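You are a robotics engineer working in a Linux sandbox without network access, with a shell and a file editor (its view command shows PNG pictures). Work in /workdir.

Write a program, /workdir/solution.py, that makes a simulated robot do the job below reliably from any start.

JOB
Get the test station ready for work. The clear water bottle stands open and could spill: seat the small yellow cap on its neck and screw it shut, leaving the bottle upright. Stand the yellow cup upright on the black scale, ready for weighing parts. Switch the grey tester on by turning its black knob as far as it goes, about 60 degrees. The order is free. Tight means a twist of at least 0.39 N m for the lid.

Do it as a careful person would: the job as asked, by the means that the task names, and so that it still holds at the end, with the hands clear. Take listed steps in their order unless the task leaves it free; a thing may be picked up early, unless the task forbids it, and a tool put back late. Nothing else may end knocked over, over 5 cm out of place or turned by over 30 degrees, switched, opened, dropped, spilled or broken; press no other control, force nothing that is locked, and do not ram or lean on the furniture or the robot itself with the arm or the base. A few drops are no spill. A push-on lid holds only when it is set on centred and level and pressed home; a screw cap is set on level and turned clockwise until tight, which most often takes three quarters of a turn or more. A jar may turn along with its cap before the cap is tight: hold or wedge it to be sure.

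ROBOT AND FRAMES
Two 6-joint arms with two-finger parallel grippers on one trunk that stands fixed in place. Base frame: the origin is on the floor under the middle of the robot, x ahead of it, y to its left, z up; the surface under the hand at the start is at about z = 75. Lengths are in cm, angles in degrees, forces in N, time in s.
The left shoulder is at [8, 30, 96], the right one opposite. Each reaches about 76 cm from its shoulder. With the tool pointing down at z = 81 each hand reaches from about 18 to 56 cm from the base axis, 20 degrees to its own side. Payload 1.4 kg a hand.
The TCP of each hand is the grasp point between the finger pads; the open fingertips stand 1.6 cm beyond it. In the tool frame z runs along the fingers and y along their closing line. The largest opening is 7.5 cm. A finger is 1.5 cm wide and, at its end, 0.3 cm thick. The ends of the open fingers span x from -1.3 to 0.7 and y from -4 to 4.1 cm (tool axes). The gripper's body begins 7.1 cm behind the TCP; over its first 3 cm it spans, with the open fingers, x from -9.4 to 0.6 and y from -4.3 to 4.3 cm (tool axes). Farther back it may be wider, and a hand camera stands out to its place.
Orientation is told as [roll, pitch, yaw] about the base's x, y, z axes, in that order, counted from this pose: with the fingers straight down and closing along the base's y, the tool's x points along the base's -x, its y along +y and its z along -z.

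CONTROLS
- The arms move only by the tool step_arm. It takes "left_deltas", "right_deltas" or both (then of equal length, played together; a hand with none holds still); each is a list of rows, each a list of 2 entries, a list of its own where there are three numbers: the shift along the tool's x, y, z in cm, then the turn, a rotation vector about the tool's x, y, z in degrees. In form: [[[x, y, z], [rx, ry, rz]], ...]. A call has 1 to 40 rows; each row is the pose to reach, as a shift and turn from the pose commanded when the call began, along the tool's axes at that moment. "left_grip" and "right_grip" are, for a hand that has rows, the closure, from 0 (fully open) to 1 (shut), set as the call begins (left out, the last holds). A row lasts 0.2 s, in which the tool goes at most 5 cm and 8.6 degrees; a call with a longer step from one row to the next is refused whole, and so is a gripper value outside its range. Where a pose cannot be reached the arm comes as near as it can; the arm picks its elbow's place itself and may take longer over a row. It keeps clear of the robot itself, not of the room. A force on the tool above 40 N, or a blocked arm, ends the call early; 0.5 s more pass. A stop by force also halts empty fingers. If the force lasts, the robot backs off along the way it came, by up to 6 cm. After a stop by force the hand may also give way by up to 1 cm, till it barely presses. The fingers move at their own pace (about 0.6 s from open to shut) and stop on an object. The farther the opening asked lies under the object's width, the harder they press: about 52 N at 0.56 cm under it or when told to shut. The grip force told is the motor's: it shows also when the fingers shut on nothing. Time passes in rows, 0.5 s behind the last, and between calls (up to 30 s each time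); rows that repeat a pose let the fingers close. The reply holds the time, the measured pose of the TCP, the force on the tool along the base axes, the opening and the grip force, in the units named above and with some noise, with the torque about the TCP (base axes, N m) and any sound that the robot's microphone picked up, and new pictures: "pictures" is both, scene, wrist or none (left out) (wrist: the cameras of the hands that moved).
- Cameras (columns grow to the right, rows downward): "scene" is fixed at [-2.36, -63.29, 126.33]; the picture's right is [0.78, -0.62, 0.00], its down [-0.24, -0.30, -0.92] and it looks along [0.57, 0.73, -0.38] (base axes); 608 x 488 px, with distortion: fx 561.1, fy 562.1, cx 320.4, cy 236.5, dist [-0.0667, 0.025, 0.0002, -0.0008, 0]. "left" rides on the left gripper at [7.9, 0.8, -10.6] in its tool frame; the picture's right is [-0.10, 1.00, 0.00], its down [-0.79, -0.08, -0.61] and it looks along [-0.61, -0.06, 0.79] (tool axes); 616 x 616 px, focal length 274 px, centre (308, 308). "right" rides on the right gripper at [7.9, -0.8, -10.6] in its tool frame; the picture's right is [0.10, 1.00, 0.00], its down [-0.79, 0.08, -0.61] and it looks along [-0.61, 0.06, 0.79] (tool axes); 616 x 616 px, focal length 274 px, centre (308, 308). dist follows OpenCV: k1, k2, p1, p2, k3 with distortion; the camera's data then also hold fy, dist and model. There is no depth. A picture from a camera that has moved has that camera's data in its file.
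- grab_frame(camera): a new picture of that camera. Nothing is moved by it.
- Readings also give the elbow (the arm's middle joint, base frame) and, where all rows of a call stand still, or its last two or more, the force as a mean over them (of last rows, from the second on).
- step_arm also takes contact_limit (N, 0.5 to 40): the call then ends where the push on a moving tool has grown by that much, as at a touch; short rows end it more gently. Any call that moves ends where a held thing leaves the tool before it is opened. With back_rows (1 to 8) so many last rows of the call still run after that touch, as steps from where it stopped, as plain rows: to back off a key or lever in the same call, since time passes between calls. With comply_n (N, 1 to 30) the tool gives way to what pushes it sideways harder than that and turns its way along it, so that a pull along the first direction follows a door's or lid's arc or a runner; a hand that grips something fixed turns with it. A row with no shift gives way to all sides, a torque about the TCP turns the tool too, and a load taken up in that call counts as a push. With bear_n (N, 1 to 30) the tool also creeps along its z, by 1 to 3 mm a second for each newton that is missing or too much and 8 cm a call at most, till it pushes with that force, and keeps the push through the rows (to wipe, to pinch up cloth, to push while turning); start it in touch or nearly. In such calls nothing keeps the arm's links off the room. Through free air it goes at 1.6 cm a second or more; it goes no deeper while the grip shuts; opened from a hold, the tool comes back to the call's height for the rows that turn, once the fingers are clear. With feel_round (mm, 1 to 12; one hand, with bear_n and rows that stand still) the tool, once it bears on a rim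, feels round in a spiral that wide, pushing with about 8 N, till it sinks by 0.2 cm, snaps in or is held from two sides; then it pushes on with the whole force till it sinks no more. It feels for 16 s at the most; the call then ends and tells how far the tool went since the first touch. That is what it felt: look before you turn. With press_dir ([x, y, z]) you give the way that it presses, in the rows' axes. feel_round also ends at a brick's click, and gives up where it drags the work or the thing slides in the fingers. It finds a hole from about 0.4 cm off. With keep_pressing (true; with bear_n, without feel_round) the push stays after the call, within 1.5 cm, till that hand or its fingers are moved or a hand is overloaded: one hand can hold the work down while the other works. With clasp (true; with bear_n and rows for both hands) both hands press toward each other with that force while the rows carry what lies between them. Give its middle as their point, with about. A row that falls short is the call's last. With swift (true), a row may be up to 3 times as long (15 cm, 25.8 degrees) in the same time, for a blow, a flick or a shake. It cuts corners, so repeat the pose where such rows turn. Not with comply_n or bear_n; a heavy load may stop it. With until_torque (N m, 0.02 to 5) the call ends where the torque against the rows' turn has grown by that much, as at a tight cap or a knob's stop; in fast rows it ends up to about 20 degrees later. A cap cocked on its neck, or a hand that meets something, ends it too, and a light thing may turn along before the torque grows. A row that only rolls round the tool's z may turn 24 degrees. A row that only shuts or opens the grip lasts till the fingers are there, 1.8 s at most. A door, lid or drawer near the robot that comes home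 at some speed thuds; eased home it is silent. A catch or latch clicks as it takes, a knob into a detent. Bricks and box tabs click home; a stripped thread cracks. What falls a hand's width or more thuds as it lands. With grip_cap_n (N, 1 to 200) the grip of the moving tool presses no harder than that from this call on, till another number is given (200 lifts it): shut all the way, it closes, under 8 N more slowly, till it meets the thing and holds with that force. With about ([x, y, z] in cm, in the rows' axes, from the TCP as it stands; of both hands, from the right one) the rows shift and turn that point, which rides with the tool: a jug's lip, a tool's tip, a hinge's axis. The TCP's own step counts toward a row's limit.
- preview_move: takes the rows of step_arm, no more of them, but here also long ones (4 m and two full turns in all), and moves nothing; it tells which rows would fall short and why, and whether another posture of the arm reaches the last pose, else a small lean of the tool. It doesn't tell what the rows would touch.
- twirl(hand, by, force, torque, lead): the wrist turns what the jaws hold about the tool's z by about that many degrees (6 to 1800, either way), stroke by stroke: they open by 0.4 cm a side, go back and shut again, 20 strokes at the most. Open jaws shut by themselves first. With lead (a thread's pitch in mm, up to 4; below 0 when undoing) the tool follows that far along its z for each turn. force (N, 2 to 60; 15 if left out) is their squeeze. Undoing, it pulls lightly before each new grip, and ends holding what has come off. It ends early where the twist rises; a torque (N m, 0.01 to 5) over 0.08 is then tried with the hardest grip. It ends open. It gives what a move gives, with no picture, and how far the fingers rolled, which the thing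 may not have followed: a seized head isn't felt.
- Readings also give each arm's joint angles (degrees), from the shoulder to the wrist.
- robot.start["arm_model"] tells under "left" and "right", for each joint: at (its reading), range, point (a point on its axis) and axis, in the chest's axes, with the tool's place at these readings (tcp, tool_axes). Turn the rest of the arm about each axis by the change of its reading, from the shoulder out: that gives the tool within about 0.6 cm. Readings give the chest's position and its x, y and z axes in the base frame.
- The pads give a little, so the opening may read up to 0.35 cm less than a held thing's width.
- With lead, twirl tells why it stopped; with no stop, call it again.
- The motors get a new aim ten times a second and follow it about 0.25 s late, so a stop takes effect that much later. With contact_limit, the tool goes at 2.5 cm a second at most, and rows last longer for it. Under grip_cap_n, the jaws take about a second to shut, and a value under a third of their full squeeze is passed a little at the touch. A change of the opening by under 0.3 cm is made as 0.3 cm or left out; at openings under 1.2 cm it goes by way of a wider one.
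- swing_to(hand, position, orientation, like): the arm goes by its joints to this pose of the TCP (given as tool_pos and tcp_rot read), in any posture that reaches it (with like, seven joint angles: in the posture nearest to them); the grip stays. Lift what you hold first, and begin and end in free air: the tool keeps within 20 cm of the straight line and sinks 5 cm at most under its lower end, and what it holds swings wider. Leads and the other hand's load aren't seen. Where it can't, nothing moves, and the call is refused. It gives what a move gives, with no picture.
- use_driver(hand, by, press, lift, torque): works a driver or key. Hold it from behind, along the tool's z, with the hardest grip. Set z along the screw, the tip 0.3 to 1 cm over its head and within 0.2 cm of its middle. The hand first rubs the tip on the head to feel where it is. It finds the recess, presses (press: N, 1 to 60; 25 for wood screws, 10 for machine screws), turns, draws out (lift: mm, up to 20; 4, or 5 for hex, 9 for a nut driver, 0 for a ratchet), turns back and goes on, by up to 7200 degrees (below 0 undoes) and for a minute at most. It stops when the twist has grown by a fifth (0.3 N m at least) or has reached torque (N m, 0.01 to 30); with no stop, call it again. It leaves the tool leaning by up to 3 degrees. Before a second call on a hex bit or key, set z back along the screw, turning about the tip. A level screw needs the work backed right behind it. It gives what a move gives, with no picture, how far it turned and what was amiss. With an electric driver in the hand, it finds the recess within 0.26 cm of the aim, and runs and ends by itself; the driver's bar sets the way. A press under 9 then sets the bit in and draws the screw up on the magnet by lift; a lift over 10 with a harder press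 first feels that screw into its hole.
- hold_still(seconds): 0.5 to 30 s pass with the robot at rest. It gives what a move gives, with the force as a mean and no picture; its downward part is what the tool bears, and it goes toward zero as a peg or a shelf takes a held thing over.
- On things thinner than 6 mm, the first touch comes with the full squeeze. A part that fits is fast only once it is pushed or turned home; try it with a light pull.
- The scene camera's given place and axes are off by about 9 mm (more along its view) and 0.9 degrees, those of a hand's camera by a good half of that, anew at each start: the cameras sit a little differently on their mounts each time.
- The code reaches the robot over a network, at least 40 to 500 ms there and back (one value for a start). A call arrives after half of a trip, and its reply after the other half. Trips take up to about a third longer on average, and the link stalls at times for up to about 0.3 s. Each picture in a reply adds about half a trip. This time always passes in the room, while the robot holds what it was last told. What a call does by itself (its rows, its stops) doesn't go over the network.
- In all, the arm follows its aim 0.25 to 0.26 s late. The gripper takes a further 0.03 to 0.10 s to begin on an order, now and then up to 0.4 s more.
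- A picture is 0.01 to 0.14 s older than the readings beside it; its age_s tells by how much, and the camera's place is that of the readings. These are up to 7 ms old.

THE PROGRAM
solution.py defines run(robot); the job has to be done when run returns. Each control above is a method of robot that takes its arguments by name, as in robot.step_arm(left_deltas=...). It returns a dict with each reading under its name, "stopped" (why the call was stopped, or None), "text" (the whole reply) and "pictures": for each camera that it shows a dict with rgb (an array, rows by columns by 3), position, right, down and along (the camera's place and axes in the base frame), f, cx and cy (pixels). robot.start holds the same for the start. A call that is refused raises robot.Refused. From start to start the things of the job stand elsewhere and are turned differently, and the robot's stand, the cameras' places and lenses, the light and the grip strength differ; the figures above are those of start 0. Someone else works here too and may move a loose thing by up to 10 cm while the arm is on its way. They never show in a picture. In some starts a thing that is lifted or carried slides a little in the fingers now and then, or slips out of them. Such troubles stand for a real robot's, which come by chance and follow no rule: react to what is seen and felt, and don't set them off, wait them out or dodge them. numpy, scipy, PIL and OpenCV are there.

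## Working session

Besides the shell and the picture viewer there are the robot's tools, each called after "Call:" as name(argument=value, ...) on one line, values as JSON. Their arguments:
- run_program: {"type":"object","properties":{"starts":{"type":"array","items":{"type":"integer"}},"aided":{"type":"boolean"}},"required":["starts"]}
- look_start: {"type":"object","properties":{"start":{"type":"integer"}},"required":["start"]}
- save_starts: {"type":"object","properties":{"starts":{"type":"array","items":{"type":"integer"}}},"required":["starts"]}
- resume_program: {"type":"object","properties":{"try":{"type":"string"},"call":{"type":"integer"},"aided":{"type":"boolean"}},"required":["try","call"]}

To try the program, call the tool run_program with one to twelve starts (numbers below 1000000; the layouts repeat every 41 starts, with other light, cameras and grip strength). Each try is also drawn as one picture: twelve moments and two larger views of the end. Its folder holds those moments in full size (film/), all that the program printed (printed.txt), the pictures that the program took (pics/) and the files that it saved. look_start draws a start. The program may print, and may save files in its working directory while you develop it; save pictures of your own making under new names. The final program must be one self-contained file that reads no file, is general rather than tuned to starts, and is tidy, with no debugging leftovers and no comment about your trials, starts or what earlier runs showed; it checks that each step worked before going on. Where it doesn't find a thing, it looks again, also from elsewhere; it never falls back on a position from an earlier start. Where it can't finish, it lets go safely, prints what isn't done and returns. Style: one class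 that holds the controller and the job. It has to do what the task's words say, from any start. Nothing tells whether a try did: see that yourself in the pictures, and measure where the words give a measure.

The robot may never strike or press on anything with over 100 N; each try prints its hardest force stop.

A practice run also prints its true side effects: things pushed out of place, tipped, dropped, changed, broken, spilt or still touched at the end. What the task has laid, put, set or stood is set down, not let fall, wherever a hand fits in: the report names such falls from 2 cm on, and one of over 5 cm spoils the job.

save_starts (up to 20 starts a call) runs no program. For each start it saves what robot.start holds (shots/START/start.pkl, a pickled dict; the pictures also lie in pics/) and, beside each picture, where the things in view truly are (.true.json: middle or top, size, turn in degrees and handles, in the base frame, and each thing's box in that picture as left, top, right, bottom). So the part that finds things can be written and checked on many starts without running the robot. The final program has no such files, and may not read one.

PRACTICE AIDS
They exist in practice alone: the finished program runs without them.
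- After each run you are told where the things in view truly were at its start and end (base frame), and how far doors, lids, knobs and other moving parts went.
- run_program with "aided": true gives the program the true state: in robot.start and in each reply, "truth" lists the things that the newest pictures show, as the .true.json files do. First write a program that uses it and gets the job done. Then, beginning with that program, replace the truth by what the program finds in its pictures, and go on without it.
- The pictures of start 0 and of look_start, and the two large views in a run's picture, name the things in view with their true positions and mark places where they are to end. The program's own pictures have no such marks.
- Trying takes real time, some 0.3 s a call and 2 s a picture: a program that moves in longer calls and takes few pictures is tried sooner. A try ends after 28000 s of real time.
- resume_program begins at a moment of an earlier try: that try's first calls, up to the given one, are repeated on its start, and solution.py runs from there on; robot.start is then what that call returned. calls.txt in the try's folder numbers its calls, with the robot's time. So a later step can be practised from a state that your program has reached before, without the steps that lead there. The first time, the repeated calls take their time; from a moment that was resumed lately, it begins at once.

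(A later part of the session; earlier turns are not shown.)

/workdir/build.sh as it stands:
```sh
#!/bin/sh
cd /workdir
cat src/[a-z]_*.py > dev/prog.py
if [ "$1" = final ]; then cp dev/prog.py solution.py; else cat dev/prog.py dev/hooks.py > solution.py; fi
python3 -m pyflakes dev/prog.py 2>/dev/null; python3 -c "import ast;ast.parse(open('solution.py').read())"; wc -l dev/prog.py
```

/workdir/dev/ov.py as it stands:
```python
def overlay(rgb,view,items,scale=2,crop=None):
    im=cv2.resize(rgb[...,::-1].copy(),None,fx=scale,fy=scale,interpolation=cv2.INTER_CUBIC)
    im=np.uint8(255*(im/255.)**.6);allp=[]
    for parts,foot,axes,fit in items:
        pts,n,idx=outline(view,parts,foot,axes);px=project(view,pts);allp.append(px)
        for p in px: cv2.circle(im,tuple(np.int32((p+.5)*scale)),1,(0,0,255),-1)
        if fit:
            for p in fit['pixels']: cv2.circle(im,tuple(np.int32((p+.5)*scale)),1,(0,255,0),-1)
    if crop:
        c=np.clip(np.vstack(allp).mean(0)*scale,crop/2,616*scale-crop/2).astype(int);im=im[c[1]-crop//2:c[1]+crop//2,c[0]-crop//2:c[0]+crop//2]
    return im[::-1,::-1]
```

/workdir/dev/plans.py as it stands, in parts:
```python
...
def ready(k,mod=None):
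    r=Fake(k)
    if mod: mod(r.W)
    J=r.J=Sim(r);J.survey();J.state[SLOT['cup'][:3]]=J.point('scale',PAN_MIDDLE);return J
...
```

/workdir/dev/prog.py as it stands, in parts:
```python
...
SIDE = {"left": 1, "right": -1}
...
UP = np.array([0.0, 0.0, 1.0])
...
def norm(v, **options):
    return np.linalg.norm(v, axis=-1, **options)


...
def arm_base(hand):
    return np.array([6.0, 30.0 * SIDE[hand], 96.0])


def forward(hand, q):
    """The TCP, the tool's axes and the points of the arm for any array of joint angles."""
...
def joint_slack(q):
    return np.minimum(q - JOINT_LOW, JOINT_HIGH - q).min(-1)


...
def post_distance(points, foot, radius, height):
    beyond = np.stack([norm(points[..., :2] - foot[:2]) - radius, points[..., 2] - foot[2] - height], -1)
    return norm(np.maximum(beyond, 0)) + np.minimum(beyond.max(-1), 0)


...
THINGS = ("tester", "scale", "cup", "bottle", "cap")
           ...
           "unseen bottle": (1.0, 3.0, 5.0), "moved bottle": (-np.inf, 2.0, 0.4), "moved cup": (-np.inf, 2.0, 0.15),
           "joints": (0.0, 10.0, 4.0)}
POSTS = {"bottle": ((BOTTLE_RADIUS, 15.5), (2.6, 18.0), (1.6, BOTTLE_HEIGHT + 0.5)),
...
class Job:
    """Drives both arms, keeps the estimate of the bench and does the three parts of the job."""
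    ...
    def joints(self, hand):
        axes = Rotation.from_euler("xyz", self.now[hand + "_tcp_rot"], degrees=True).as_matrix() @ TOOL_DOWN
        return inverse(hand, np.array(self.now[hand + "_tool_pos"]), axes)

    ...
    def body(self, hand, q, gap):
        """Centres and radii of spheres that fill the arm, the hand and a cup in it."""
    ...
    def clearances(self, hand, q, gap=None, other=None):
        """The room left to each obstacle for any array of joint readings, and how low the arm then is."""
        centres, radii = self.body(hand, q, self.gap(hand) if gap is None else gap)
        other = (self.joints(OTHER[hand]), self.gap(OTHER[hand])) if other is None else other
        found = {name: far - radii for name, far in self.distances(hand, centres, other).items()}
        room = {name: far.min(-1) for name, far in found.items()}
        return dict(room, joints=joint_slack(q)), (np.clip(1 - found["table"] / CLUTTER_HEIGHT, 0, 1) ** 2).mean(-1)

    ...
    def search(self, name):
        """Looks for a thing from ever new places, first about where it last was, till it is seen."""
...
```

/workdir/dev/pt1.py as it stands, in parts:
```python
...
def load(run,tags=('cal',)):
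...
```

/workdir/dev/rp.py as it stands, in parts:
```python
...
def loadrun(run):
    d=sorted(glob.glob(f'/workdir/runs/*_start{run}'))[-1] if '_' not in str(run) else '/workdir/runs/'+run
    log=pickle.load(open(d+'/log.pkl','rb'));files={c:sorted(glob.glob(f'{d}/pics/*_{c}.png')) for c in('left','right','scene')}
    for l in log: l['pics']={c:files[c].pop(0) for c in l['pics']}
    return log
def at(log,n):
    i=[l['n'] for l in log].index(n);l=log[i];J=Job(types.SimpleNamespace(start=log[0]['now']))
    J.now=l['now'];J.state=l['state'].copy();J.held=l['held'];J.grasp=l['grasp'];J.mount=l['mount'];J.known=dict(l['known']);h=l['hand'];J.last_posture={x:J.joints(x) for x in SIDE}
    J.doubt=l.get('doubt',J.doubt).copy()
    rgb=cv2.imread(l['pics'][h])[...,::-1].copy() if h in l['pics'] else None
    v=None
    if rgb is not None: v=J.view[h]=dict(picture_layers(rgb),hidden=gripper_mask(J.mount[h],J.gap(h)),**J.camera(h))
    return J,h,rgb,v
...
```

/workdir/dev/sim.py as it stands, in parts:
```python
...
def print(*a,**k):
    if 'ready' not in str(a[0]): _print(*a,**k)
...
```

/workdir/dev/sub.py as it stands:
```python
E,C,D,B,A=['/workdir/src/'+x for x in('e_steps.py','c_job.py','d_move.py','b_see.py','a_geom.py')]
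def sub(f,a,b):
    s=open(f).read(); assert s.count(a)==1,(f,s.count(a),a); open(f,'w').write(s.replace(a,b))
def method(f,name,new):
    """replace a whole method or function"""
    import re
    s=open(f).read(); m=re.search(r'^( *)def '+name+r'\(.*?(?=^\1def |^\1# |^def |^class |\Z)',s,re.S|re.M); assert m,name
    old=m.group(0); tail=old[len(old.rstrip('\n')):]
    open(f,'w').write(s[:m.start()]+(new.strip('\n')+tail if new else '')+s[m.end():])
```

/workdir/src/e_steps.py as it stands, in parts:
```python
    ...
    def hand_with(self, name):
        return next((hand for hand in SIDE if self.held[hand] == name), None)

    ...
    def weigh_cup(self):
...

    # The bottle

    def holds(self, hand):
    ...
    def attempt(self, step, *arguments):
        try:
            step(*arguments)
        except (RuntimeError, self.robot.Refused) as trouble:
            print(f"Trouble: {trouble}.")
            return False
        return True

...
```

```bash
cd /workdir; cat > /tmp/t.py <<'E'
exec(open('/workdir/dev/rp.py').read())
import re
out=pickle.load(open(sorted(glob.glob('runs/03*/prev.pkl'))[-1],'rb'))
log=loadrun('027_start234');J=Job(types.SimpleNamespace(start=log[0]['now']))
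bad=np.array(['fall short' in r for p,q,r in out]);Q=np.array([q for p,q,r in out]);P=np.array([p for p,q,r in out])
for p,q,r in out:
    if 'fall short' in r:
        t,a,pts=forward('left',q);print(p.round(0),q.round(0),re.search(r'short by (.*?);',r).group(1),'wrist',pts[3].round(0),'knuckle',pts[2].round(0))
c,rad=J.body('left',Q,4.5)
best=[]
for z in (96,98,100,102,104):
  for r0 in (0,3,6):
    for x in (4,6,8):
      for sel,name in ((np.r_[:len(rad)-10,len(rad)-3:len(rad)],'hand+wrist'),(np.r_[len(rad)-3:len(rad)],'wrist'),(np.r_[:len(rad)-10],'hand')):
        d=(post_distance(c[:,sel],np.array([x,30,80.]),r0,z-80)-rad[sel]).min(1)
        best.append(((d[~bad]<np.sort(d[bad])[-3]).sum(),z,r0,x,name,np.sort(d[bad])[-4:].round(1),np.sort(d[~bad])[:3].round(1)))
for b in sorted(best,key=lambda b:b[0])[:6]: print(b)
E
python3 /tmp/t.py
```

```text
[23. 28. 96. -7. 42.  0.] [ -7. -58. 146.  50.  -0.   0.] 3.1 cm and 4.0 degrees wrist [ 15.  29. 111.] knuckle [ 10.  30. 117.]
[ 18.  19.  96. -31.  54.   0.] [-61. -69. 153.  47.  23. -19.] 7.3 cm and 17.0 degrees wrist [  9.  24. 109.] knuckle [  7.  29. 114.]
[ 19.  24. 100. -16.  56.   0.] [-52. -72. 143.  59.  29. -22.] 4.8 cm and 10.0 degrees wrist [  8.  27. 113.] knuckle [  5.  32. 118.]
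[17. 41. 96. 12. 54.  0.] [ 88. -51. 146.  66. -52.  67.] 11.4 cm and 13.0 degrees wrist [  6.  39. 109.] knuckle [  6.  37. 116.]
[ 26.  26.  96. -14.  61.   0.] [ -6. -71. 159.  31.  -7.   4.] 2.7 cm and 11.0 degrees wrist [ 14.  29. 108.] knuckle [  7.  30. 111.]
[ 21.  26. 100.   8.  54.   0.] [-55. -57. 139.  65.  46. -49.] 0.8 cm and 2.0 degrees wrist [ 10.  24. 113.] knuckle [  8.  27. 120.]
[ 19.  26.  96. -29.  49.   0.] [ 14. -70. 148.  61. -31.  32.] 6.3 cm and 14.0 degrees wrist [ 11.  31. 110.] knuckle [  6.  30. 116.]
[ 19.  26.  96. -17.  45.   0.] [-18. -72. 148.  58.   0.  -0.] 6.4 cm and 10.0 degrees wrist [ 10.  29. 111.] knuckle [  5.  30. 116.]
[ 16.  20. 100. -30.  61.   0.] [-98. -69. 143.  71.  55. -50.] 7.7 cm and 18.0 degrees wrist [  6.  26. 112.] knuckle [  6.  31. 118.]
[ 20.  29. 100.   4.  49.   0.] [-23. -66. 139.  61.  20. -18.] 3.0 cm and 4.0 degrees wrist [ 11.  28. 114.] knuckle [  6.  30. 119.]
[ 23.  34. 100.  33.  77.   9.] [-49. -64. 152.  61.  74. -49.] 5.6 cm and 21.0 degrees wrist [ 10.  25. 108.] knuckle [  8.  28. 114.]
[19. 31. 96.  9. 50.  0.] [ -7. -78. 150.  59.  13. -11.] 7.1 cm and 10.0 degrees wrist [  9.  30. 110.] knuckle [  4.  30. 115.]
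[ 18.  43. 100.  67.  54.   0.] [ 17. -57. 141.  54.  39. -35.] 0.6 cm and 2.0 degrees wrist [ 14.  32. 113.] knuckle [  9.  31. 119.]
[23. 32. 96. -4. 53.  0.] [ 26. -69. 152.  47. -23.  19.] 5.2 cm and 9.0 degrees wrist [ 12.  33. 109.] knuckle [  7.  30. 114.]
[ 23.  31.  84. -11.  26.  -4.] [  9. -32. 161.  26.  -9.  14.] 7.7 cm and 4.0 degrees wrist [ 20.  32. 101.] knuckle [ 17.  32. 108.]
[27. 30. 96.  4. 57.  0.] [ -3. -62. 156.  30.   6.  -4.] 2.0 cm and 6.0 degrees wrist [ 16.  30. 109.] knuckle [  9.  30. 113.]
[19. 50. 96. 66. 65.  0.] [ 48. -61. 161.  16.  16.  -8.] 13.2 cm and 34.0 degrees wrist [ 13.  38. 107.] knuckle [  9.  33. 110.]
[18. 39. 96. 40. 30.  0.] [ 33. -48. 140.  59.   4.  -6.] 4.2 cm and 8.0 degrees wrist [ 15.  36. 113.] knuckle [ 12.  34. 119.]
[ 22.  31. 100. -10.  64.   0.] [ 50. -71. 147.  59. -51.  37.] 5.0 cm and 13.0 degrees wrist [  9.  33. 111.] knuckle [  5.  29. 116.]
[19. 49. 84. 45. 26.  0.] [ 58. -14. 152.  17.  -6.  12.] 12.9 cm and 18.0 degrees wrist [ 16.  47. 101.] knuckle [ 15.  44. 108.]
[ 24.  21.  96. -43.  57.   0.] [ -9. -62. 154.  36. -28.  20.] 2.4 cm and 9.0 degrees wrist [ 15.  29. 109.] knuckle [  9.  29. 113.]
[17. 39. 96. 28. 53.  0.] [ 73. -73. 150.  61. -35.  32.] 10.8 cm and 17.0 degrees wrist [  7.  34. 110.] knuckle [  6.  29. 115.]
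[19. 33. 96. -2. 38.  0.] [ 32. -60. 143.  64. -20.  28.] 6.2 cm and 3.0 degrees wrist [ 12.  34. 112.] knuckle [  8.  31. 118.]
[22. 35. 96. -7. 69.  0.] [ 69. -64. 157.  54. -65.  55.] 7.4 cm and 19.0 degrees wrist [  9.  37. 106.] knuckle [  7.  33. 112.]
[22. 23. 96. 14. 70. 32.] [-80. -28. 147.  71.  69. -68.] 5.3 cm and 18.0 degrees wrist [  8.  18. 105.] knuckle [  8.  16. 113.]
[26. 28. 96.  8. 45.  0.] [-15. -51. 146.  42.  16. -17.] 1.3 cm and 2.0 degrees wrist [ 17.  27. 111.] knuckle [ 12.  28. 116.]
[ 18.  16.  96. -53.  59.   0.] [-48. -74. 157.  38.  -4.   3.] 8.8 cm and 27.0 degrees wrist [ 10.  25. 108.] knuckle [  6.  30. 112.]
[ 23.  21.  86. -12.  21.   0.] [-28. -22. 150.  32.   6. -15.] 2.4 cm and 2.0 degrees wrist [ 22.  22. 103.] knuckle [ 19.  23. 110.]
[16. 29. 96.  6. 35.  0.] [-20. -65. 142.  71.  15. -23.] 6.4 cm and 3.0 degrees wrist [ 10.  28. 112.] knuckle [  7.  30. 118.]
[20. 31. 96. 38. 57. 29.] [-53. -40. 145.  76.  57. -62.] 5.5 cm and 13.0 degrees wrist [ 12.  22. 108.] knuckle [ 12.  22. 116.]
[ 20.  19.  96. -44.  50.   0.] [-28. -64. 151.  44. -12.  11.] 5.1 cm and 16.0 degrees wrist [ 13.  26. 110.] knuckle [  8.  29. 115.]
[19. 42. 96. 13. 69.  0.] [ 94. -52. 155.  55. -68.  66.] 12.1 cm and 22.0 degrees wrist [  5.  39. 106.] knuckle [  6.  36. 113.]
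[ 19.  44.  84.  24.  26. -25.] [ 59. -21. 156.  22. -15.   6.] 13.9 cm and 23.0 degrees wrist [ 15.  45. 101.] knuckle [ 13.  42. 108.]
[ 17.  31.  96. -18.  32.   0.] [ 21. -58. 141.  71. -19.  34.] 5.3 cm and 6.0 degrees wrist [ 12.  32. 112.] knuckle [  9.  31. 119.]
[21. 26. 96. -1. 40.  0.] [-28. -56. 144.  54.  17. -21.] 3.1 cm and 2.0 degrees wrist [ 14.  26. 112.] knuckle [ 10.  28. 117.]
[24. 37. 96. 51. 53. 29.] [-13. -43. 147.  47.  46. -22.] 3.0 cm and 8.0 degrees wrist [ 19.  27. 109.] knuckle [ 15.  28. 115.]
[17. 39. 96. 57. 54. 16.] [-12. -61. 148.  68.  49. -41.] 8.5 cm and 20.0 degrees wrist [ 12.  29. 109.] knuckle [  9.  29. 116.]
(np.int64(4), 96, 3, 4, 'hand+wrist', array([5.6, 5.8, 7.2, 8.1]), array([4.1, 4.7, 4.8]))
(np.int64(4), 96, 3, 4, 'hand', array([5.6, 5.8, 7.2, 8.1]), array([4.1, 4.7, 4.8]))
(np.int64(6), 96, 0, 4, 'hand+wrist', array([ 8.6,  8.8, 10.2, 11.1]), array([6.2, 6.6, 6.6]))
(np.int64(6), 96, 0, 4, 'hand', array([ 8.6,  8.8, 10.2, 11.1]), array([6.2, 6.6, 6.6]))
(np.int64(6), 96, 6, 4, 'hand+wrist', array([3.6, 3.8, 4.2, 5.1]), array([2.3, 3.2, 3.4]))
(np.int64(6), 96, 6, 4, 'hand', array([3.6, 3.8, 4.2, 5.1]), array([2.3, 3.2, 3.4]))
```

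```bash
cd /workdir; cat > /tmp/t.py <<'E'
exec(open('/workdir/dev/rp.py').read())
out=pickle.load(open(sorted(glob.glob('runs/03*/prev.pkl'))[-1],'rb'))
log=loadrun('027_start234');J=Job(types.SimpleNamespace(start=log[0]['now']))
bad=np.array(['fall short' in r for p,q,r in out]);Q=np.array([q for p,q,r in out]);P=np.array([p for p,q,r in out])
c,rad=J.body('left',Q,4.5);n=len(rad)
best=[]
_,_,(sh,el,kn,wr,mo)=forward('left',Q)
for z in (88,90,92,94,96,98):
  for o in (-2,0,1,2):
      for sel,name in ((np.r_[:n-10,n-2:n],'hand+wrist'),(np.r_[:n-10],'hand')):
        p=arm_base('left')+(sh-arm_base('left'))*o/2;p[:,2]=z
        d=(norm(c[:,sel]-p[:,None])-rad[sel]).min(1)
        best.append(((d[~bad]<d[bad].max()).sum(),z,o,name,np.sort(d[bad])[-4:].round(1),np.sort(d[~bad])[:3].round(1)))
for b in sorted(best,key=lambda b:b[0])[:6]: print(b)
l=loadrun('029_start234');J2,h,_,_=at(l,205)
for q in (J2.joints('left'),):
    c,rad=J.body('left',q,3.0);print(q,[ (z,(norm(c[:n-10]-[6,30,z])-rad[:n-10]).min().round(1)) for z in (90,92,94,96)])
E
python3 /tmp/t.py
```

```text
(np.int64(11), 88, -2, 'hand+wrist', array([12.6, 12.6, 12.7, 12.9]), array([ 9.9, 10.2, 11.3]))
(np.int64(11), 88, -2, 'hand', array([12.6, 12.6, 12.7, 12.9]), array([ 9.9, 10.2, 11.3]))
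(np.int64(13), 90, 0, 'hand+wrist', array([10.1, 10.2, 10.4, 10.6]), array([7.8, 7.8, 8.7]))
(np.int64(13), 90, 0, 'hand', array([10.1, 10.2, 10.4, 10.6]), array([7.8, 7.8, 8.7]))
(np.int64(15), 90, -2, 'hand+wrist', array([11.2, 11.3, 11.3, 12.3]), array([ 9.8,  9.8, 10.6]))
(np.int64(15), 90, -2, 'hand', array([11.2, 11.3, 11.3, 12.3]), array([ 9.8,  9.8, 10.6]))
[-37.5  -40.66 142.48  38.37   0.07  -0.08] [(90, np.float64(11.0)), (92, np.float64(9.6)), (94, np.float64(8.6)), (96, np.float64(7.8))]
```

```bash
cd /workdir; python3 - <<'E'
exec(open('/workdir/dev/sub.py').read())
sub(C,'''        return dict(room, joints=joint_slack(q)), (np''','''        room["joints"] = joint_slack(q)
        room["mount"] = (norm(centres - arm_base(hand) + 6.0 * UP) - radii)[..., :-10].min(-1) - 10.5
        return room, (np''')
sub(C,'''           "joints": (0.0, 10.0, 4.0)}''','''           "joints": (0.0, 10.0, 4.0), "mount": (0.8, 3.5, 10.0)}''')
E
./build.sh; cat dev/sim.py | head -60; export OMP_NUM_THREADS=1; (python3 dev/sim.py $(seq 0 20) > /tmp/a.txt & python3 dev/sim.py $(seq 21 40) > /tmp/b.txt; wait); cat /tmp/a.txt /tmp/b.txt | cut -c1-200
```

```text
1414 dev/prog.py
import sys,pickle,time,types,traceback
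exec(open('/workdir/dev/prog.py').read())
np.set_printoptions(precision=1,suppress=True,linewidth=220)
L=pickle.load(open('/workdir/dev/layouts.pkl','rb'))
L[4].setdefault('lid',L[1]['lid'])
def world(k):
    D=L[k];t=D['tester power knob']
    W={n:np.r_[D[m]['centre'][:2],75.,0] for n,m in(('cap','lid'),('cup','plastic cup'),('bottle','water bottle'))}
    W['tester']=np.r_[t['pivot'][:2],75.,bearing(np.array(t['axis']))];W['scale']=np.r_[np.array(D['bench scale pan']['top'])-about(2,W['tester'][3])@PAN_MIDDLE,W['tester'][3]]
    return W
# clutter in the tester's frame, from all layouts
CL={}
for k,D in L.items():
    w=world(k)['tester']
    for n,t in D.items():
        if 'size' in t and 'centre' in t and len(t['size'])==3 and n not in('lid','plastic cup','water bottle','bench scale') and t['size'][2]>.5:
            c=(np.array(t['centre'])-w[:3])@about(2,w[3]);CL.setdefault((n,round(c[0]/4),round(c[1]/4)),(c,t['yaw']-w[3],np.array(t['size'])))
class Fake:
    Refused=ValueError
    def __init__(s,k):
        d=pickle.load(open(f'/workdir/shots/{k}/start.pkl','rb'));s.start=d;s.now={x:v for x,v in d.items() if x!='pictures'};s.calls=0;s.rows=0;s.pics=0;s.near={};s.turn=0;s.W=world(k)
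    def step_arm(s,**k):
        h='left' if 'left_deltas' in k else 'right';J=s.J;rows=np.array(k[h+'_deltas']);p,R,_=forward(h,J.aim[h]);s.calls+=1;s.rows+=len(rows);s.pics+='pictures' in k
        assert len(rows)<=40 and norm(np.diff(np.vstack([[0,0,0],rows[:,0]]),axis=0)).max()<5
        P=p+rows[:,0]@R.T;A=R@rotation(rows[:,1]);Q=inverse(h,P,A);q=J.joints(h);out=[]
        for a in Q: q=np.clip(q,a-dead_band(a),a+dead_band(a));out.append(q)
        c,r=J.body(h,np.array(out),J.gap(h));w=s.W['tester'];loc=(c-w[:3])@about(2,w[3])
        for (n,_,_),(cc,yaw,sz) in CL.items():
            d=(box_distance(loc,cc,yaw,-sz/2,sz/2)-r).min();s.near[n]=min(s.near.get(n,99),d)
        if J.held[h] not in('bottle','cap','neck') and not getattr(J,'taking',0) and 'bottle' not in J.held.values(): s.near['BOTTLE']=min(s.near.get('BOTTLE',99),(post_distance(c,s.W['bottle'][:3],3.25,21.3)-r).min())
        p,R,_=forward(h,q);n=s.now=dict(s.now);n[h+'_tool_pos']=p;n[h+'_tcp_rot']=Rotation.from_matrix(R@TOOL_DOWN).as_euler('xyz',degrees=True);n['stopped']=None
        n['pictures']={h:{'rgb':None}}
        if h+'_grip' in k: n[h+'_finger_gap']=max(7.5*(1-k[h+'_grip']),{'neck':3.04,'cap':3.04,'cup':.5,'bottle':6.}.get(J.held[h],0))
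        if 'until_torque' in k: s.turn+=abs(rotvec(R@A[0].T)[2])
        n[h+'_torque']=[0,0,2. if s.turn>280 else .1]
        if J.held[h] in('cup','bottle') and h+'_grip' not in k:
            g=J.grasp[h];s.W[J.held[h]][:3]=p-about(2,pose_of(p,R)[3])@g[:3]
        return n
class Sim(Job):
    def survey(s):
        for n,w in s.robot.W.items(): s.state[SLOT[n]]=w;s.known[n]=20
        for h in SIDE:
            q=s.solve(h,PARKED*MIRROR[h]);s.aim[h]=q;p,R,_=forward(h,q);n=s.robot.now;n[h+'_tool_pos']=p;n[h+'_tcp_rot']=Rotation.from_matrix(R@TOOL_DOWN).as_euler('xyz',degrees=True)
        s.now=s.robot.now;s.said=[]
    def study(s,h,rgb,names): return set(names)
    def sight(s,h,n): s.look(h)
    def check_grasp(s,h,anew=True): anew and s.photograph(h)
    knob=0
    def knob_angle(s,h): return s.knob
    def neck_gap(s,h): s.photograph(h);return .2
    def push_knob(s,h,e,a,*l): s.said.append(f'K{h[0]}{e}{a.astype(int)}');s.knob=60;Job.push_knob(s,h,e,a,*l)
    def let_go(s,h):
        s.taking=1;Job.let_go(s,h);s.taking=0
        if 'reach' in s.__dict__: del s.reach
    def take(s,h,n,g,hd,*a):
        s.said.append(f'{n}:{h[0]} p{g[4]:.0f} r{g[5]:.0f} h{hd:.0f}'+(f' s{np.sign(g[1]):.0f}' if n=='cup' else ''));
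        if n=='bottle':
            f=s.reach
            def g2(*x,**y): s.taking=1;return f(*x,**y)
            s.reach=g2
0 [10, 0, 3, 3, 9, 5] Kr-1[ 73  57 -85] cup:r p35 r-8 h38 s1 cap:l p52 r0 h-72 bottle:r p85 r0 h36 tw 5..-60 off 0.0 | c108 r715 p29 7s BOTTLE=2.4
1 [10, 0, 3, 3, 7, 3] Kr-1[ 68  57 -85] cup:r p35 r-8 h44 s1 cap:l p42 r0 h-83 bottle:r p85 r0 h29 tw 3..-62 off 0.0 | c109 r722 p29 7s BOTTLE=2.4
2 [8, 0, 3, 3, 5, 3] Kr-1[27 60 75] cup:r p35 r8 h46 s-1 cap:l p42 r0 h-42 bottle:r p85 r0 h53 tw -0..-65 off 0.0 | c106 r660 p29 7s BOTTLE=2.4
3 [6, 0, 3, 3, 5, 3] Kr-1[27 60 75] cup:r p35 r-8 h23 s1 cap:l p42 r0 h-48 bottle:r p85 r0 h62 tw 10..-55 off 0.0 | c105 r654 p29 8s BOTTLE=2.4
4 [10, 0, 3, 3, 8, 3] Kr-1[ 73  57 -85] cup:r p35 r-8 h34 s1 cap:l p48 r0 h-83 bottle:r p85 r0 h36 tw 5..-60 off 0.0 | c110 r706 p29 8s BOTTLE=2.4
5 [10, 0, 3, 3, 6, 4] Kr-1[ 73  57 -95] cup:r p35 r8 h37 s-1 cap:l p48 r0 h-15 bottle:r p85 r0 h33 tw 4..-61 off 0.0 | c107 r706 p29 8s BOTTLE=2.4
6 [7, 0, 3, 3, 5, 3] Kr-1[32 60 75] cup:r p35 r8 h39 s-1 cap:l p42 r0 h-30 bottle:r p85 r0 h66 tw 12..-53 off 0.0 | c106 r659 p29 7s BOTTLE=2.4
7 [8, 1, 3, 3, 5, 3] Kr-1[32 55 75] cup:r p35 r8 h31 s-1 cap:l p42 r0 h-15 bottle:r p85 r0 h73 tw 18..-47 off 0.0 | c106 r646 p29 7s BOTTLE=2.4
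8 [8, 0, 3, 3, 18, 5] Kr-1[32 60 75] cup:r p45 r7 h35 s-1 cap:l p52 r-6 h-72 bottle:r p85 r0 h42 tw -13..-78 off 0.0 | c106 r667 p29 7s BOTTLE=2.4
9 [10, 0, 3, 3, 4, 3] Kr-1[ 78  57 -85] cup:r p35 r8 h29 s-1 cap:l p42 r0 h-9 bottle:r p85 r0 h62 tw 9..-56 off 0.0 | c109 r696 p29 8s BOTTLE=2.5
10 [6, 1, 3, 3, 5, 3] Kl1[-32  65 -75] cup:r p62 r-5 h14 s1 cap:l p42 r0 h-2 bottle:r p85 r0 h77 tw 25..-40 off 0.0 | c105 r666 p29 7s BOTTLE=2.4
11 [9, 1, 3, 3, 9, 5] Kr-1[37 55 85] cup:r p45 r7 h23 s-1 cap:l p52 r0 h-86 bottle:r p85 r0 h51 tw -11..-76 off 0.0 | c105 r653 p29 7s BOTTLE=2.4
12 [9, 0, 3, 3, 9, 3] Kr-1[ 73  57 -85] cup:r p35 r-8 h32 s1 cap:l p48 r0 h-72 bottle:r p85 r0 h39 tw 8..-57 off 0.0 | c107 r699 p29 7s BOTTLE=2.4
13 [6, 0, 3, 3, 6, 3] Kr-1[27 60 75] cup:r p35 r-8 h48 s1 cap:l p42 r0 h-63 bottle:r p85 r0 h49 tw -5..-70 off 0.0 | c106 r678 p29 7s BOTTLE=2.4
14 [7, 1, 3, 3, 6, 3] Kr-1[27 60 75] cup:r p45 r7 h28 s-1 cap:l p42 r0 h-48 bottle:r p85 r0 h42 tw -11..-76 off 0.0 | c107 r667 p29 7s BOTTLE=2.4
15 [7, 1, 3, 3, 6, 3] Kr-1[27 60 75] cup:r p45 r-7 h44 s1 cap:l p42 r0 h-50 bottle:r p85 r0 h67 tw 15..-50 off 0.0 | c107 r677 p29 8s BOTTLE=2.4
16 [6, 0, 3, 3, 15, 3] Kr-1[22 60 75] cup:r p35 r8 h59 s-1 cap:l p48 r7 h55 bottle:r p85 r0 h50 tw -8..-73 off 0.0 | c107 r682 p29 7s BOTTLE=2.4
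17 [6, 0, 3, 3, 15, 3] Kr-1[22 60 75] cup:r p35 r8 h49 s-1 cap:l p42 r0 h55 bottle:r p85 r0 h51 tw -2..-67 off 0.0 | c108 r668 p29 6s BOTTLE=1.9
18 [11, 1, 3, 3, 4, 3] Kr-1[ 73  57 -85] cup:r p35 r-8 h45 s1 cap:l p42 r0 h-21 bottle:r p85 r0 h54 tw 1..-64 off 0.0 | c110 r717 p29 7s BOTTLE=2.4
19 [10, 0, 3, 3, 7, 3] Kr-1[ 73  57 -85] cup:r p35 r-8 h33 s1 cap:l p48 r0 h-72 bottle:r p85 r0 h36 tw 8..-57 off 0.0 | c109 r717 p29 6s BOTTLE=2.4
20 [10, 1, 3, 3, 5, 3] Kr-1[ 78  57 -85] cup:r p35 r-8 h55 s1 cap:l p42 r0 h-33 bottle:r p85 r0 h26 tw -11..-76 off 0.0 | c110 r737 p29 7s BOTTLE=2.4
21 [6, 0, 3, 3, 23, 5] Kr-1[27 60 75] cup:r p35 r8 h28 s-1 cap:l p52 r-6 h-72 bottle:r p85 r0 h46 tw -14..-79 off 0.0 | c106 r665 p29 7s BOTTLE=2.4
22 [7, 0, 3, 3, 6, 3] Kr-1[22 50 75] cup:r p35 r8 h22 s-1 cap:l p42 r0 h-49 bottle:r p85 r0 h63 tw 8..-57 off 0.0 | c105 r643 p29 8s BOTTLE=2.4
23 [10, 0, 3, 3, 8, 3] Kr-1[ 73  57 -85] cup:r p35 r8 h40 s-1 cap:l p48 r0 h-72 bottle:r p85 r0 h38 tw 8..-57 off 0.0 | c105 r712 p29 8s BOTTLE=2.4
24 [6, 1, 3, 3, 5, 3] Kr-1[22 60 75] cup:r p25 r11 h20 s-1 cap:r p42 r0 h55 bottle:l p85 r0 h-59 tw 62..-3 off 0.0 | c107 r667 p29 7s BOTTLE=2.3
25 [7, 0, 3, 3, 10, 3] Kr-1[22 60 75] cup:r p35 r-8 h27 s1 cap:l p42 r0 h-67 bottle:r p85 r0 h27 tw -16..-81 off 0.0 | c106 r657 p29 8s BOTTLE=2.4
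26 [7, 0, 3, 3, 28, 5] Kr-1[32 65 75] cup:r p35 r-8 h23 s1 cap:l p52 r6 h39 bottle:r p85 r0 h51 tw -2..-67 off 0.0 | c107 r674 p29 7s BOTTLE=2.1
27 [8, 0, 3, 3, 18, 5] Kr-1[32 60 75] cup:r p35 r-8 h38 s1 cap:l p52 r-6 h-72 bottle:r p85 r0 h41 tw -14..-79 off 0.0 | c106 r669 p29 8s BOTTLE=2.4
28 [11, 0, 3, 3, 4, 3] Kr-1[ 78  57 -85] cup:r p35 r-8 h44 s1 cap:l p42 r0 h-15 bottle:r p85 r0 h17 tw -5..-70 off 0.0 | c110 r716 p29 8s BOTTLE=2.4
29 [6, 1, 3, 3, 6, 4] Kl1[-22  65 -85] cup:r p55 r-6 h30 s1 cap:l p42 r0 h-28 bottle:r p85 r0 h104 tw -40..-105 off 0.0 | c107 r686 p29 6s BOTTLE=2.4
30 [7, 0, 3, 3, 34, 5] Kr-1[32 55 75] cup:r p35 r-8 h31 s1 cap:l p52 r-6 h-72 bottle:r p85 r0 h43 tw -11..-76 off 0.0 | c106 r663 p29 7s BOTTLE=1.3
31 [6, 0, 3, 3, 6, 3] Kr-1[22 60 75] cup:r p35 r8 h26 s-1 cap:l p42 r0 h-67 bottle:r p85 r0 h71 tw 18..-47 off 0.0 | c107 r660 p29 8s BOTTLE=2.4
32 [6, 0, 3, 3, 23, 5] Kr-1[27 60 75] cup:r p35 r-8 h37 s1 cap:l p52 r6 h54 bottle:r p85 r0 h49 tw -3..-68 off 0.0 | c108 r680 p29 8s BOTTLE=2.4
33 [6, 3, 4, 4, 5, 3] Kl1[-22  65 -85] cup:r p62 r5 h58 s-1 cap:r p42 r0 h33 bottle:l p85 r0 h-85 tw 101..36 off 0.0 | c105 r679 p29 7s BOTTLE=2.3
34 [6, 8, 9, 9, 6, 4] Kl1[-22  65 -85] cup:r p74 r5 h18 s-1 cap:r p48 r0 h21 bottle:l p85 r0 h-84 tw 105..40 off 2.5 | c104 r674 p29 5s BOTTLE=2.4
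35 [6, 0, 3, 3, 13, 3] Kr-1[27 60 75] cup:r p35 r8 h24 s-1 cap:l p48 r7 h51 bottle:r p85 r0 h51 tw -3..-68 off 0.0 | c106 r670 p29 7s BOTTLE=2.4
36 [7, 0, 3, 3, 12, 3] Kr-1[27 60 75] cup:r p35 r-8 h32 s1 cap:l p42 r-7 h-66 bottle:r p85 r0 h43 tw -9..-74 off 0.0 | c105 r663 p29 7s BOTTLE=2.4
37 [9, 0, 3, 3, 5, 3] Kr-1[37 55 85] cup:r p35 r8 h45 s-1 cap:l p42 r0 h-9 bottle:r p85 r0 h68 tw 17..-48 off 0.0 | c110 r684 p29 7s BOTTLE=2.4
38 [6, 0, 3, 3, 5, 4] Kr-1[27 60 75] cup:r p35 r8 h37 s-1 cap:l p42 r0 h-22 bottle:r p85 r0 h77 tw -38..-103 off 0.0 | c105 r661 p29 5s BOTTLE=2.4
39 [6, 1, 3, 3, 5, 3] Kr-1[27 60 75] cup:r p35 r8 h29 s-1 cap:l p42 r0 h-21 bottle:r p85 r0 h76 tw 24..-41 off 0.0 | c106 r656 p29 6s BOTTLE=2.4
40 [6, 0, 3, 3, 5, 3] Kr-1[27 60 75] cup:r p35 r8 h46 s-1 cap:l p42 r0 h-21 bottle:r p85 r0 h75 tw 24..-41 off 0.0 | c105 r656 p29 6s BOTTLE=2.4Traceback (most recent call last):
  File "<stdin>", line 2, in <module>
  File "<string>", line 3, in sub
AssertionError: ('/workdir/src/c_job.py', 0, '        return dict(room, joints=joint_slack(q)), (np')
```

```bash
cd /workdir; cat /tmp/a.txt /tmp/b.txt > /tmp/old.txt; grep -n "joints=joint_slack" src/*.py | cut -c1-60; python3 - <<'E'
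exec(open('/workdir/dev/sub.py').read())
sub(D,'''        return dict(room, joints=joint_slack(q)), (np''','''        room["joints"] = joint_slack(q)
        room["mount"] = (norm(centres - arm_base(hand) + 6.0 * UP) - radii)[..., :-10].min(-1) - 10.5
        return room, (np''')
sub(C,'''           "joints": (0.0, 10.0, 4.0)}''','''           "joints": (0.0, 10.0, 4.0), "mount": (0.8, 3.5, 10.0)}''')
E
./build.sh; export OMP_NUM_THREADS=1; (python3 dev/sim.py $(seq 0 20) > /tmp/a.txt & python3 dev/sim.py $(seq 21 40) > /tmp/b.txt; wait); cat /tmp/a.txt /tmp/b.txt > /tmp/new.txt; diff <(cut -d'|' -f1 /tmp/old.txt) <(cut -d'|' -f1 /tmp/new.txt) | grep '^>' | cut -c1-200
```

```text
src/d_move.py:43:        return dict(room, joints=joint_slac
1416 dev/prog.py
> 24 [6, 2, 3, 3, 5, 3] Kr-1[22 60 75] cup:r p25 r11 h50 s-1 cap:r p42 r0 h55 bottle:l p85 r0 h-59 tw 62..-3 off 0.0 
> 29 [6, 1, 3, 3, 6, 4] Kl1[-22  65 -85] cup:r p55 r-6 h30 s1 cap:l p42 r0 h-28 bottle:r p85 r0 h104 tw -45..-110 off 0.0 
```

```bash
cd /workdir; python3 - <<'E'
exec(open('/workdir/dev/sub.py').read())
sub(E,'''    # The bottle
''','''    def confirm_cup(self):
        if not self.hand_with("cup"):
            self.search("cup")
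        self.weigh_cup()

    # The bottle
''')
method(E,'work','''    def achieve(self, name, step):
        """Tries a step a few times, each time with nothing in the hands but the step's own thing."""
        return any(self.attempt(self.free_hands, name) and self.attempt(step) for _ in range(4))

    def work(self):
        self.attempt(self.survey)
        for name in THINGS:
            self.attempt(self.find, name)
        steps = (("tester", self.switch_on), ("cup", self.weigh_cup), ("cap", self.close_bottle))
        done = {name: self.achieve(name, step) for name, step in steps}
        done.update((name, self.achieve(name, step)) for name, step in steps[::2] if not done[name])
        done["cup"] = self.achieve("cup", self.confirm_cup)
        self.attempt(self.free_hands)
        for hand in SIDE:
            self.attempt(self.park, hand)
        lacks = {"tester": "the tester is not on", "cup": "the cup is not on the scale", "cap": "the bottle is not shut"}
        lacks = [lack for name, lack in lacks.items() if not done[name]]
        print("Not done: " + "; ".join(lacks) + "." if lacks else "The test station is ready.")
''')
E
tail -30 src/e_steps.py; ./build.sh; OMP_NUM_THREADS=1 python3 dev/sim.py 3 | cut -c1-200
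```

```text
    def attempt(self, step, *arguments):
        try:
            step(*arguments)
        except (RuntimeError, self.robot.Refused) as trouble:
            print(f"Trouble: {trouble}.")
            return False
        return True

    def achieve(self, name, step):
        """Tries a step a few times, each time with nothing in the hands but the step's own thing."""
        return any(self.attempt(self.free_hands, name) and self.attempt(step) for _ in range(4))

    def work(self):
        self.attempt(self.survey)
        for name in THINGS:
            self.attempt(self.find, name)
        steps = (("tester", self.switch_on), ("cup", self.weigh_cup), ("cap", self.close_bottle))
        done = {name: self.achieve(name, step) for name, step in steps}
        done.update((name, self.achieve(name, step)) for name, step in steps[::2] if not done[name])
        done["cup"] = self.achieve("cup", self.confirm_cup)
        self.attempt(self.free_hands)
        for hand in SIDE:
            self.attempt(self.park, hand)
        lacks = {"tester": "the tester is not on", "cup": "the cup is not on the scale", "cap": "the bottle is not shut"}
        lacks = [lack for name, lack in lacks.items() if not done[name]]
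        print("Not done: " + "; ".join(lacks) + "." if lacks else "The test station is ready.")


def run(robot):
    Job(robot).work()
1426 dev/prog.py
3 [6, 0, 3, 3, 5, 3] Kr-1[27 60 75] cup:r p35 r-8 h23 s1 cap:l p42 r0 h-48 bottle:r p85 r0 h62 tw 10..-55 off 0.0 | c108 r667 p30 8s BOTTLE=2.4
```

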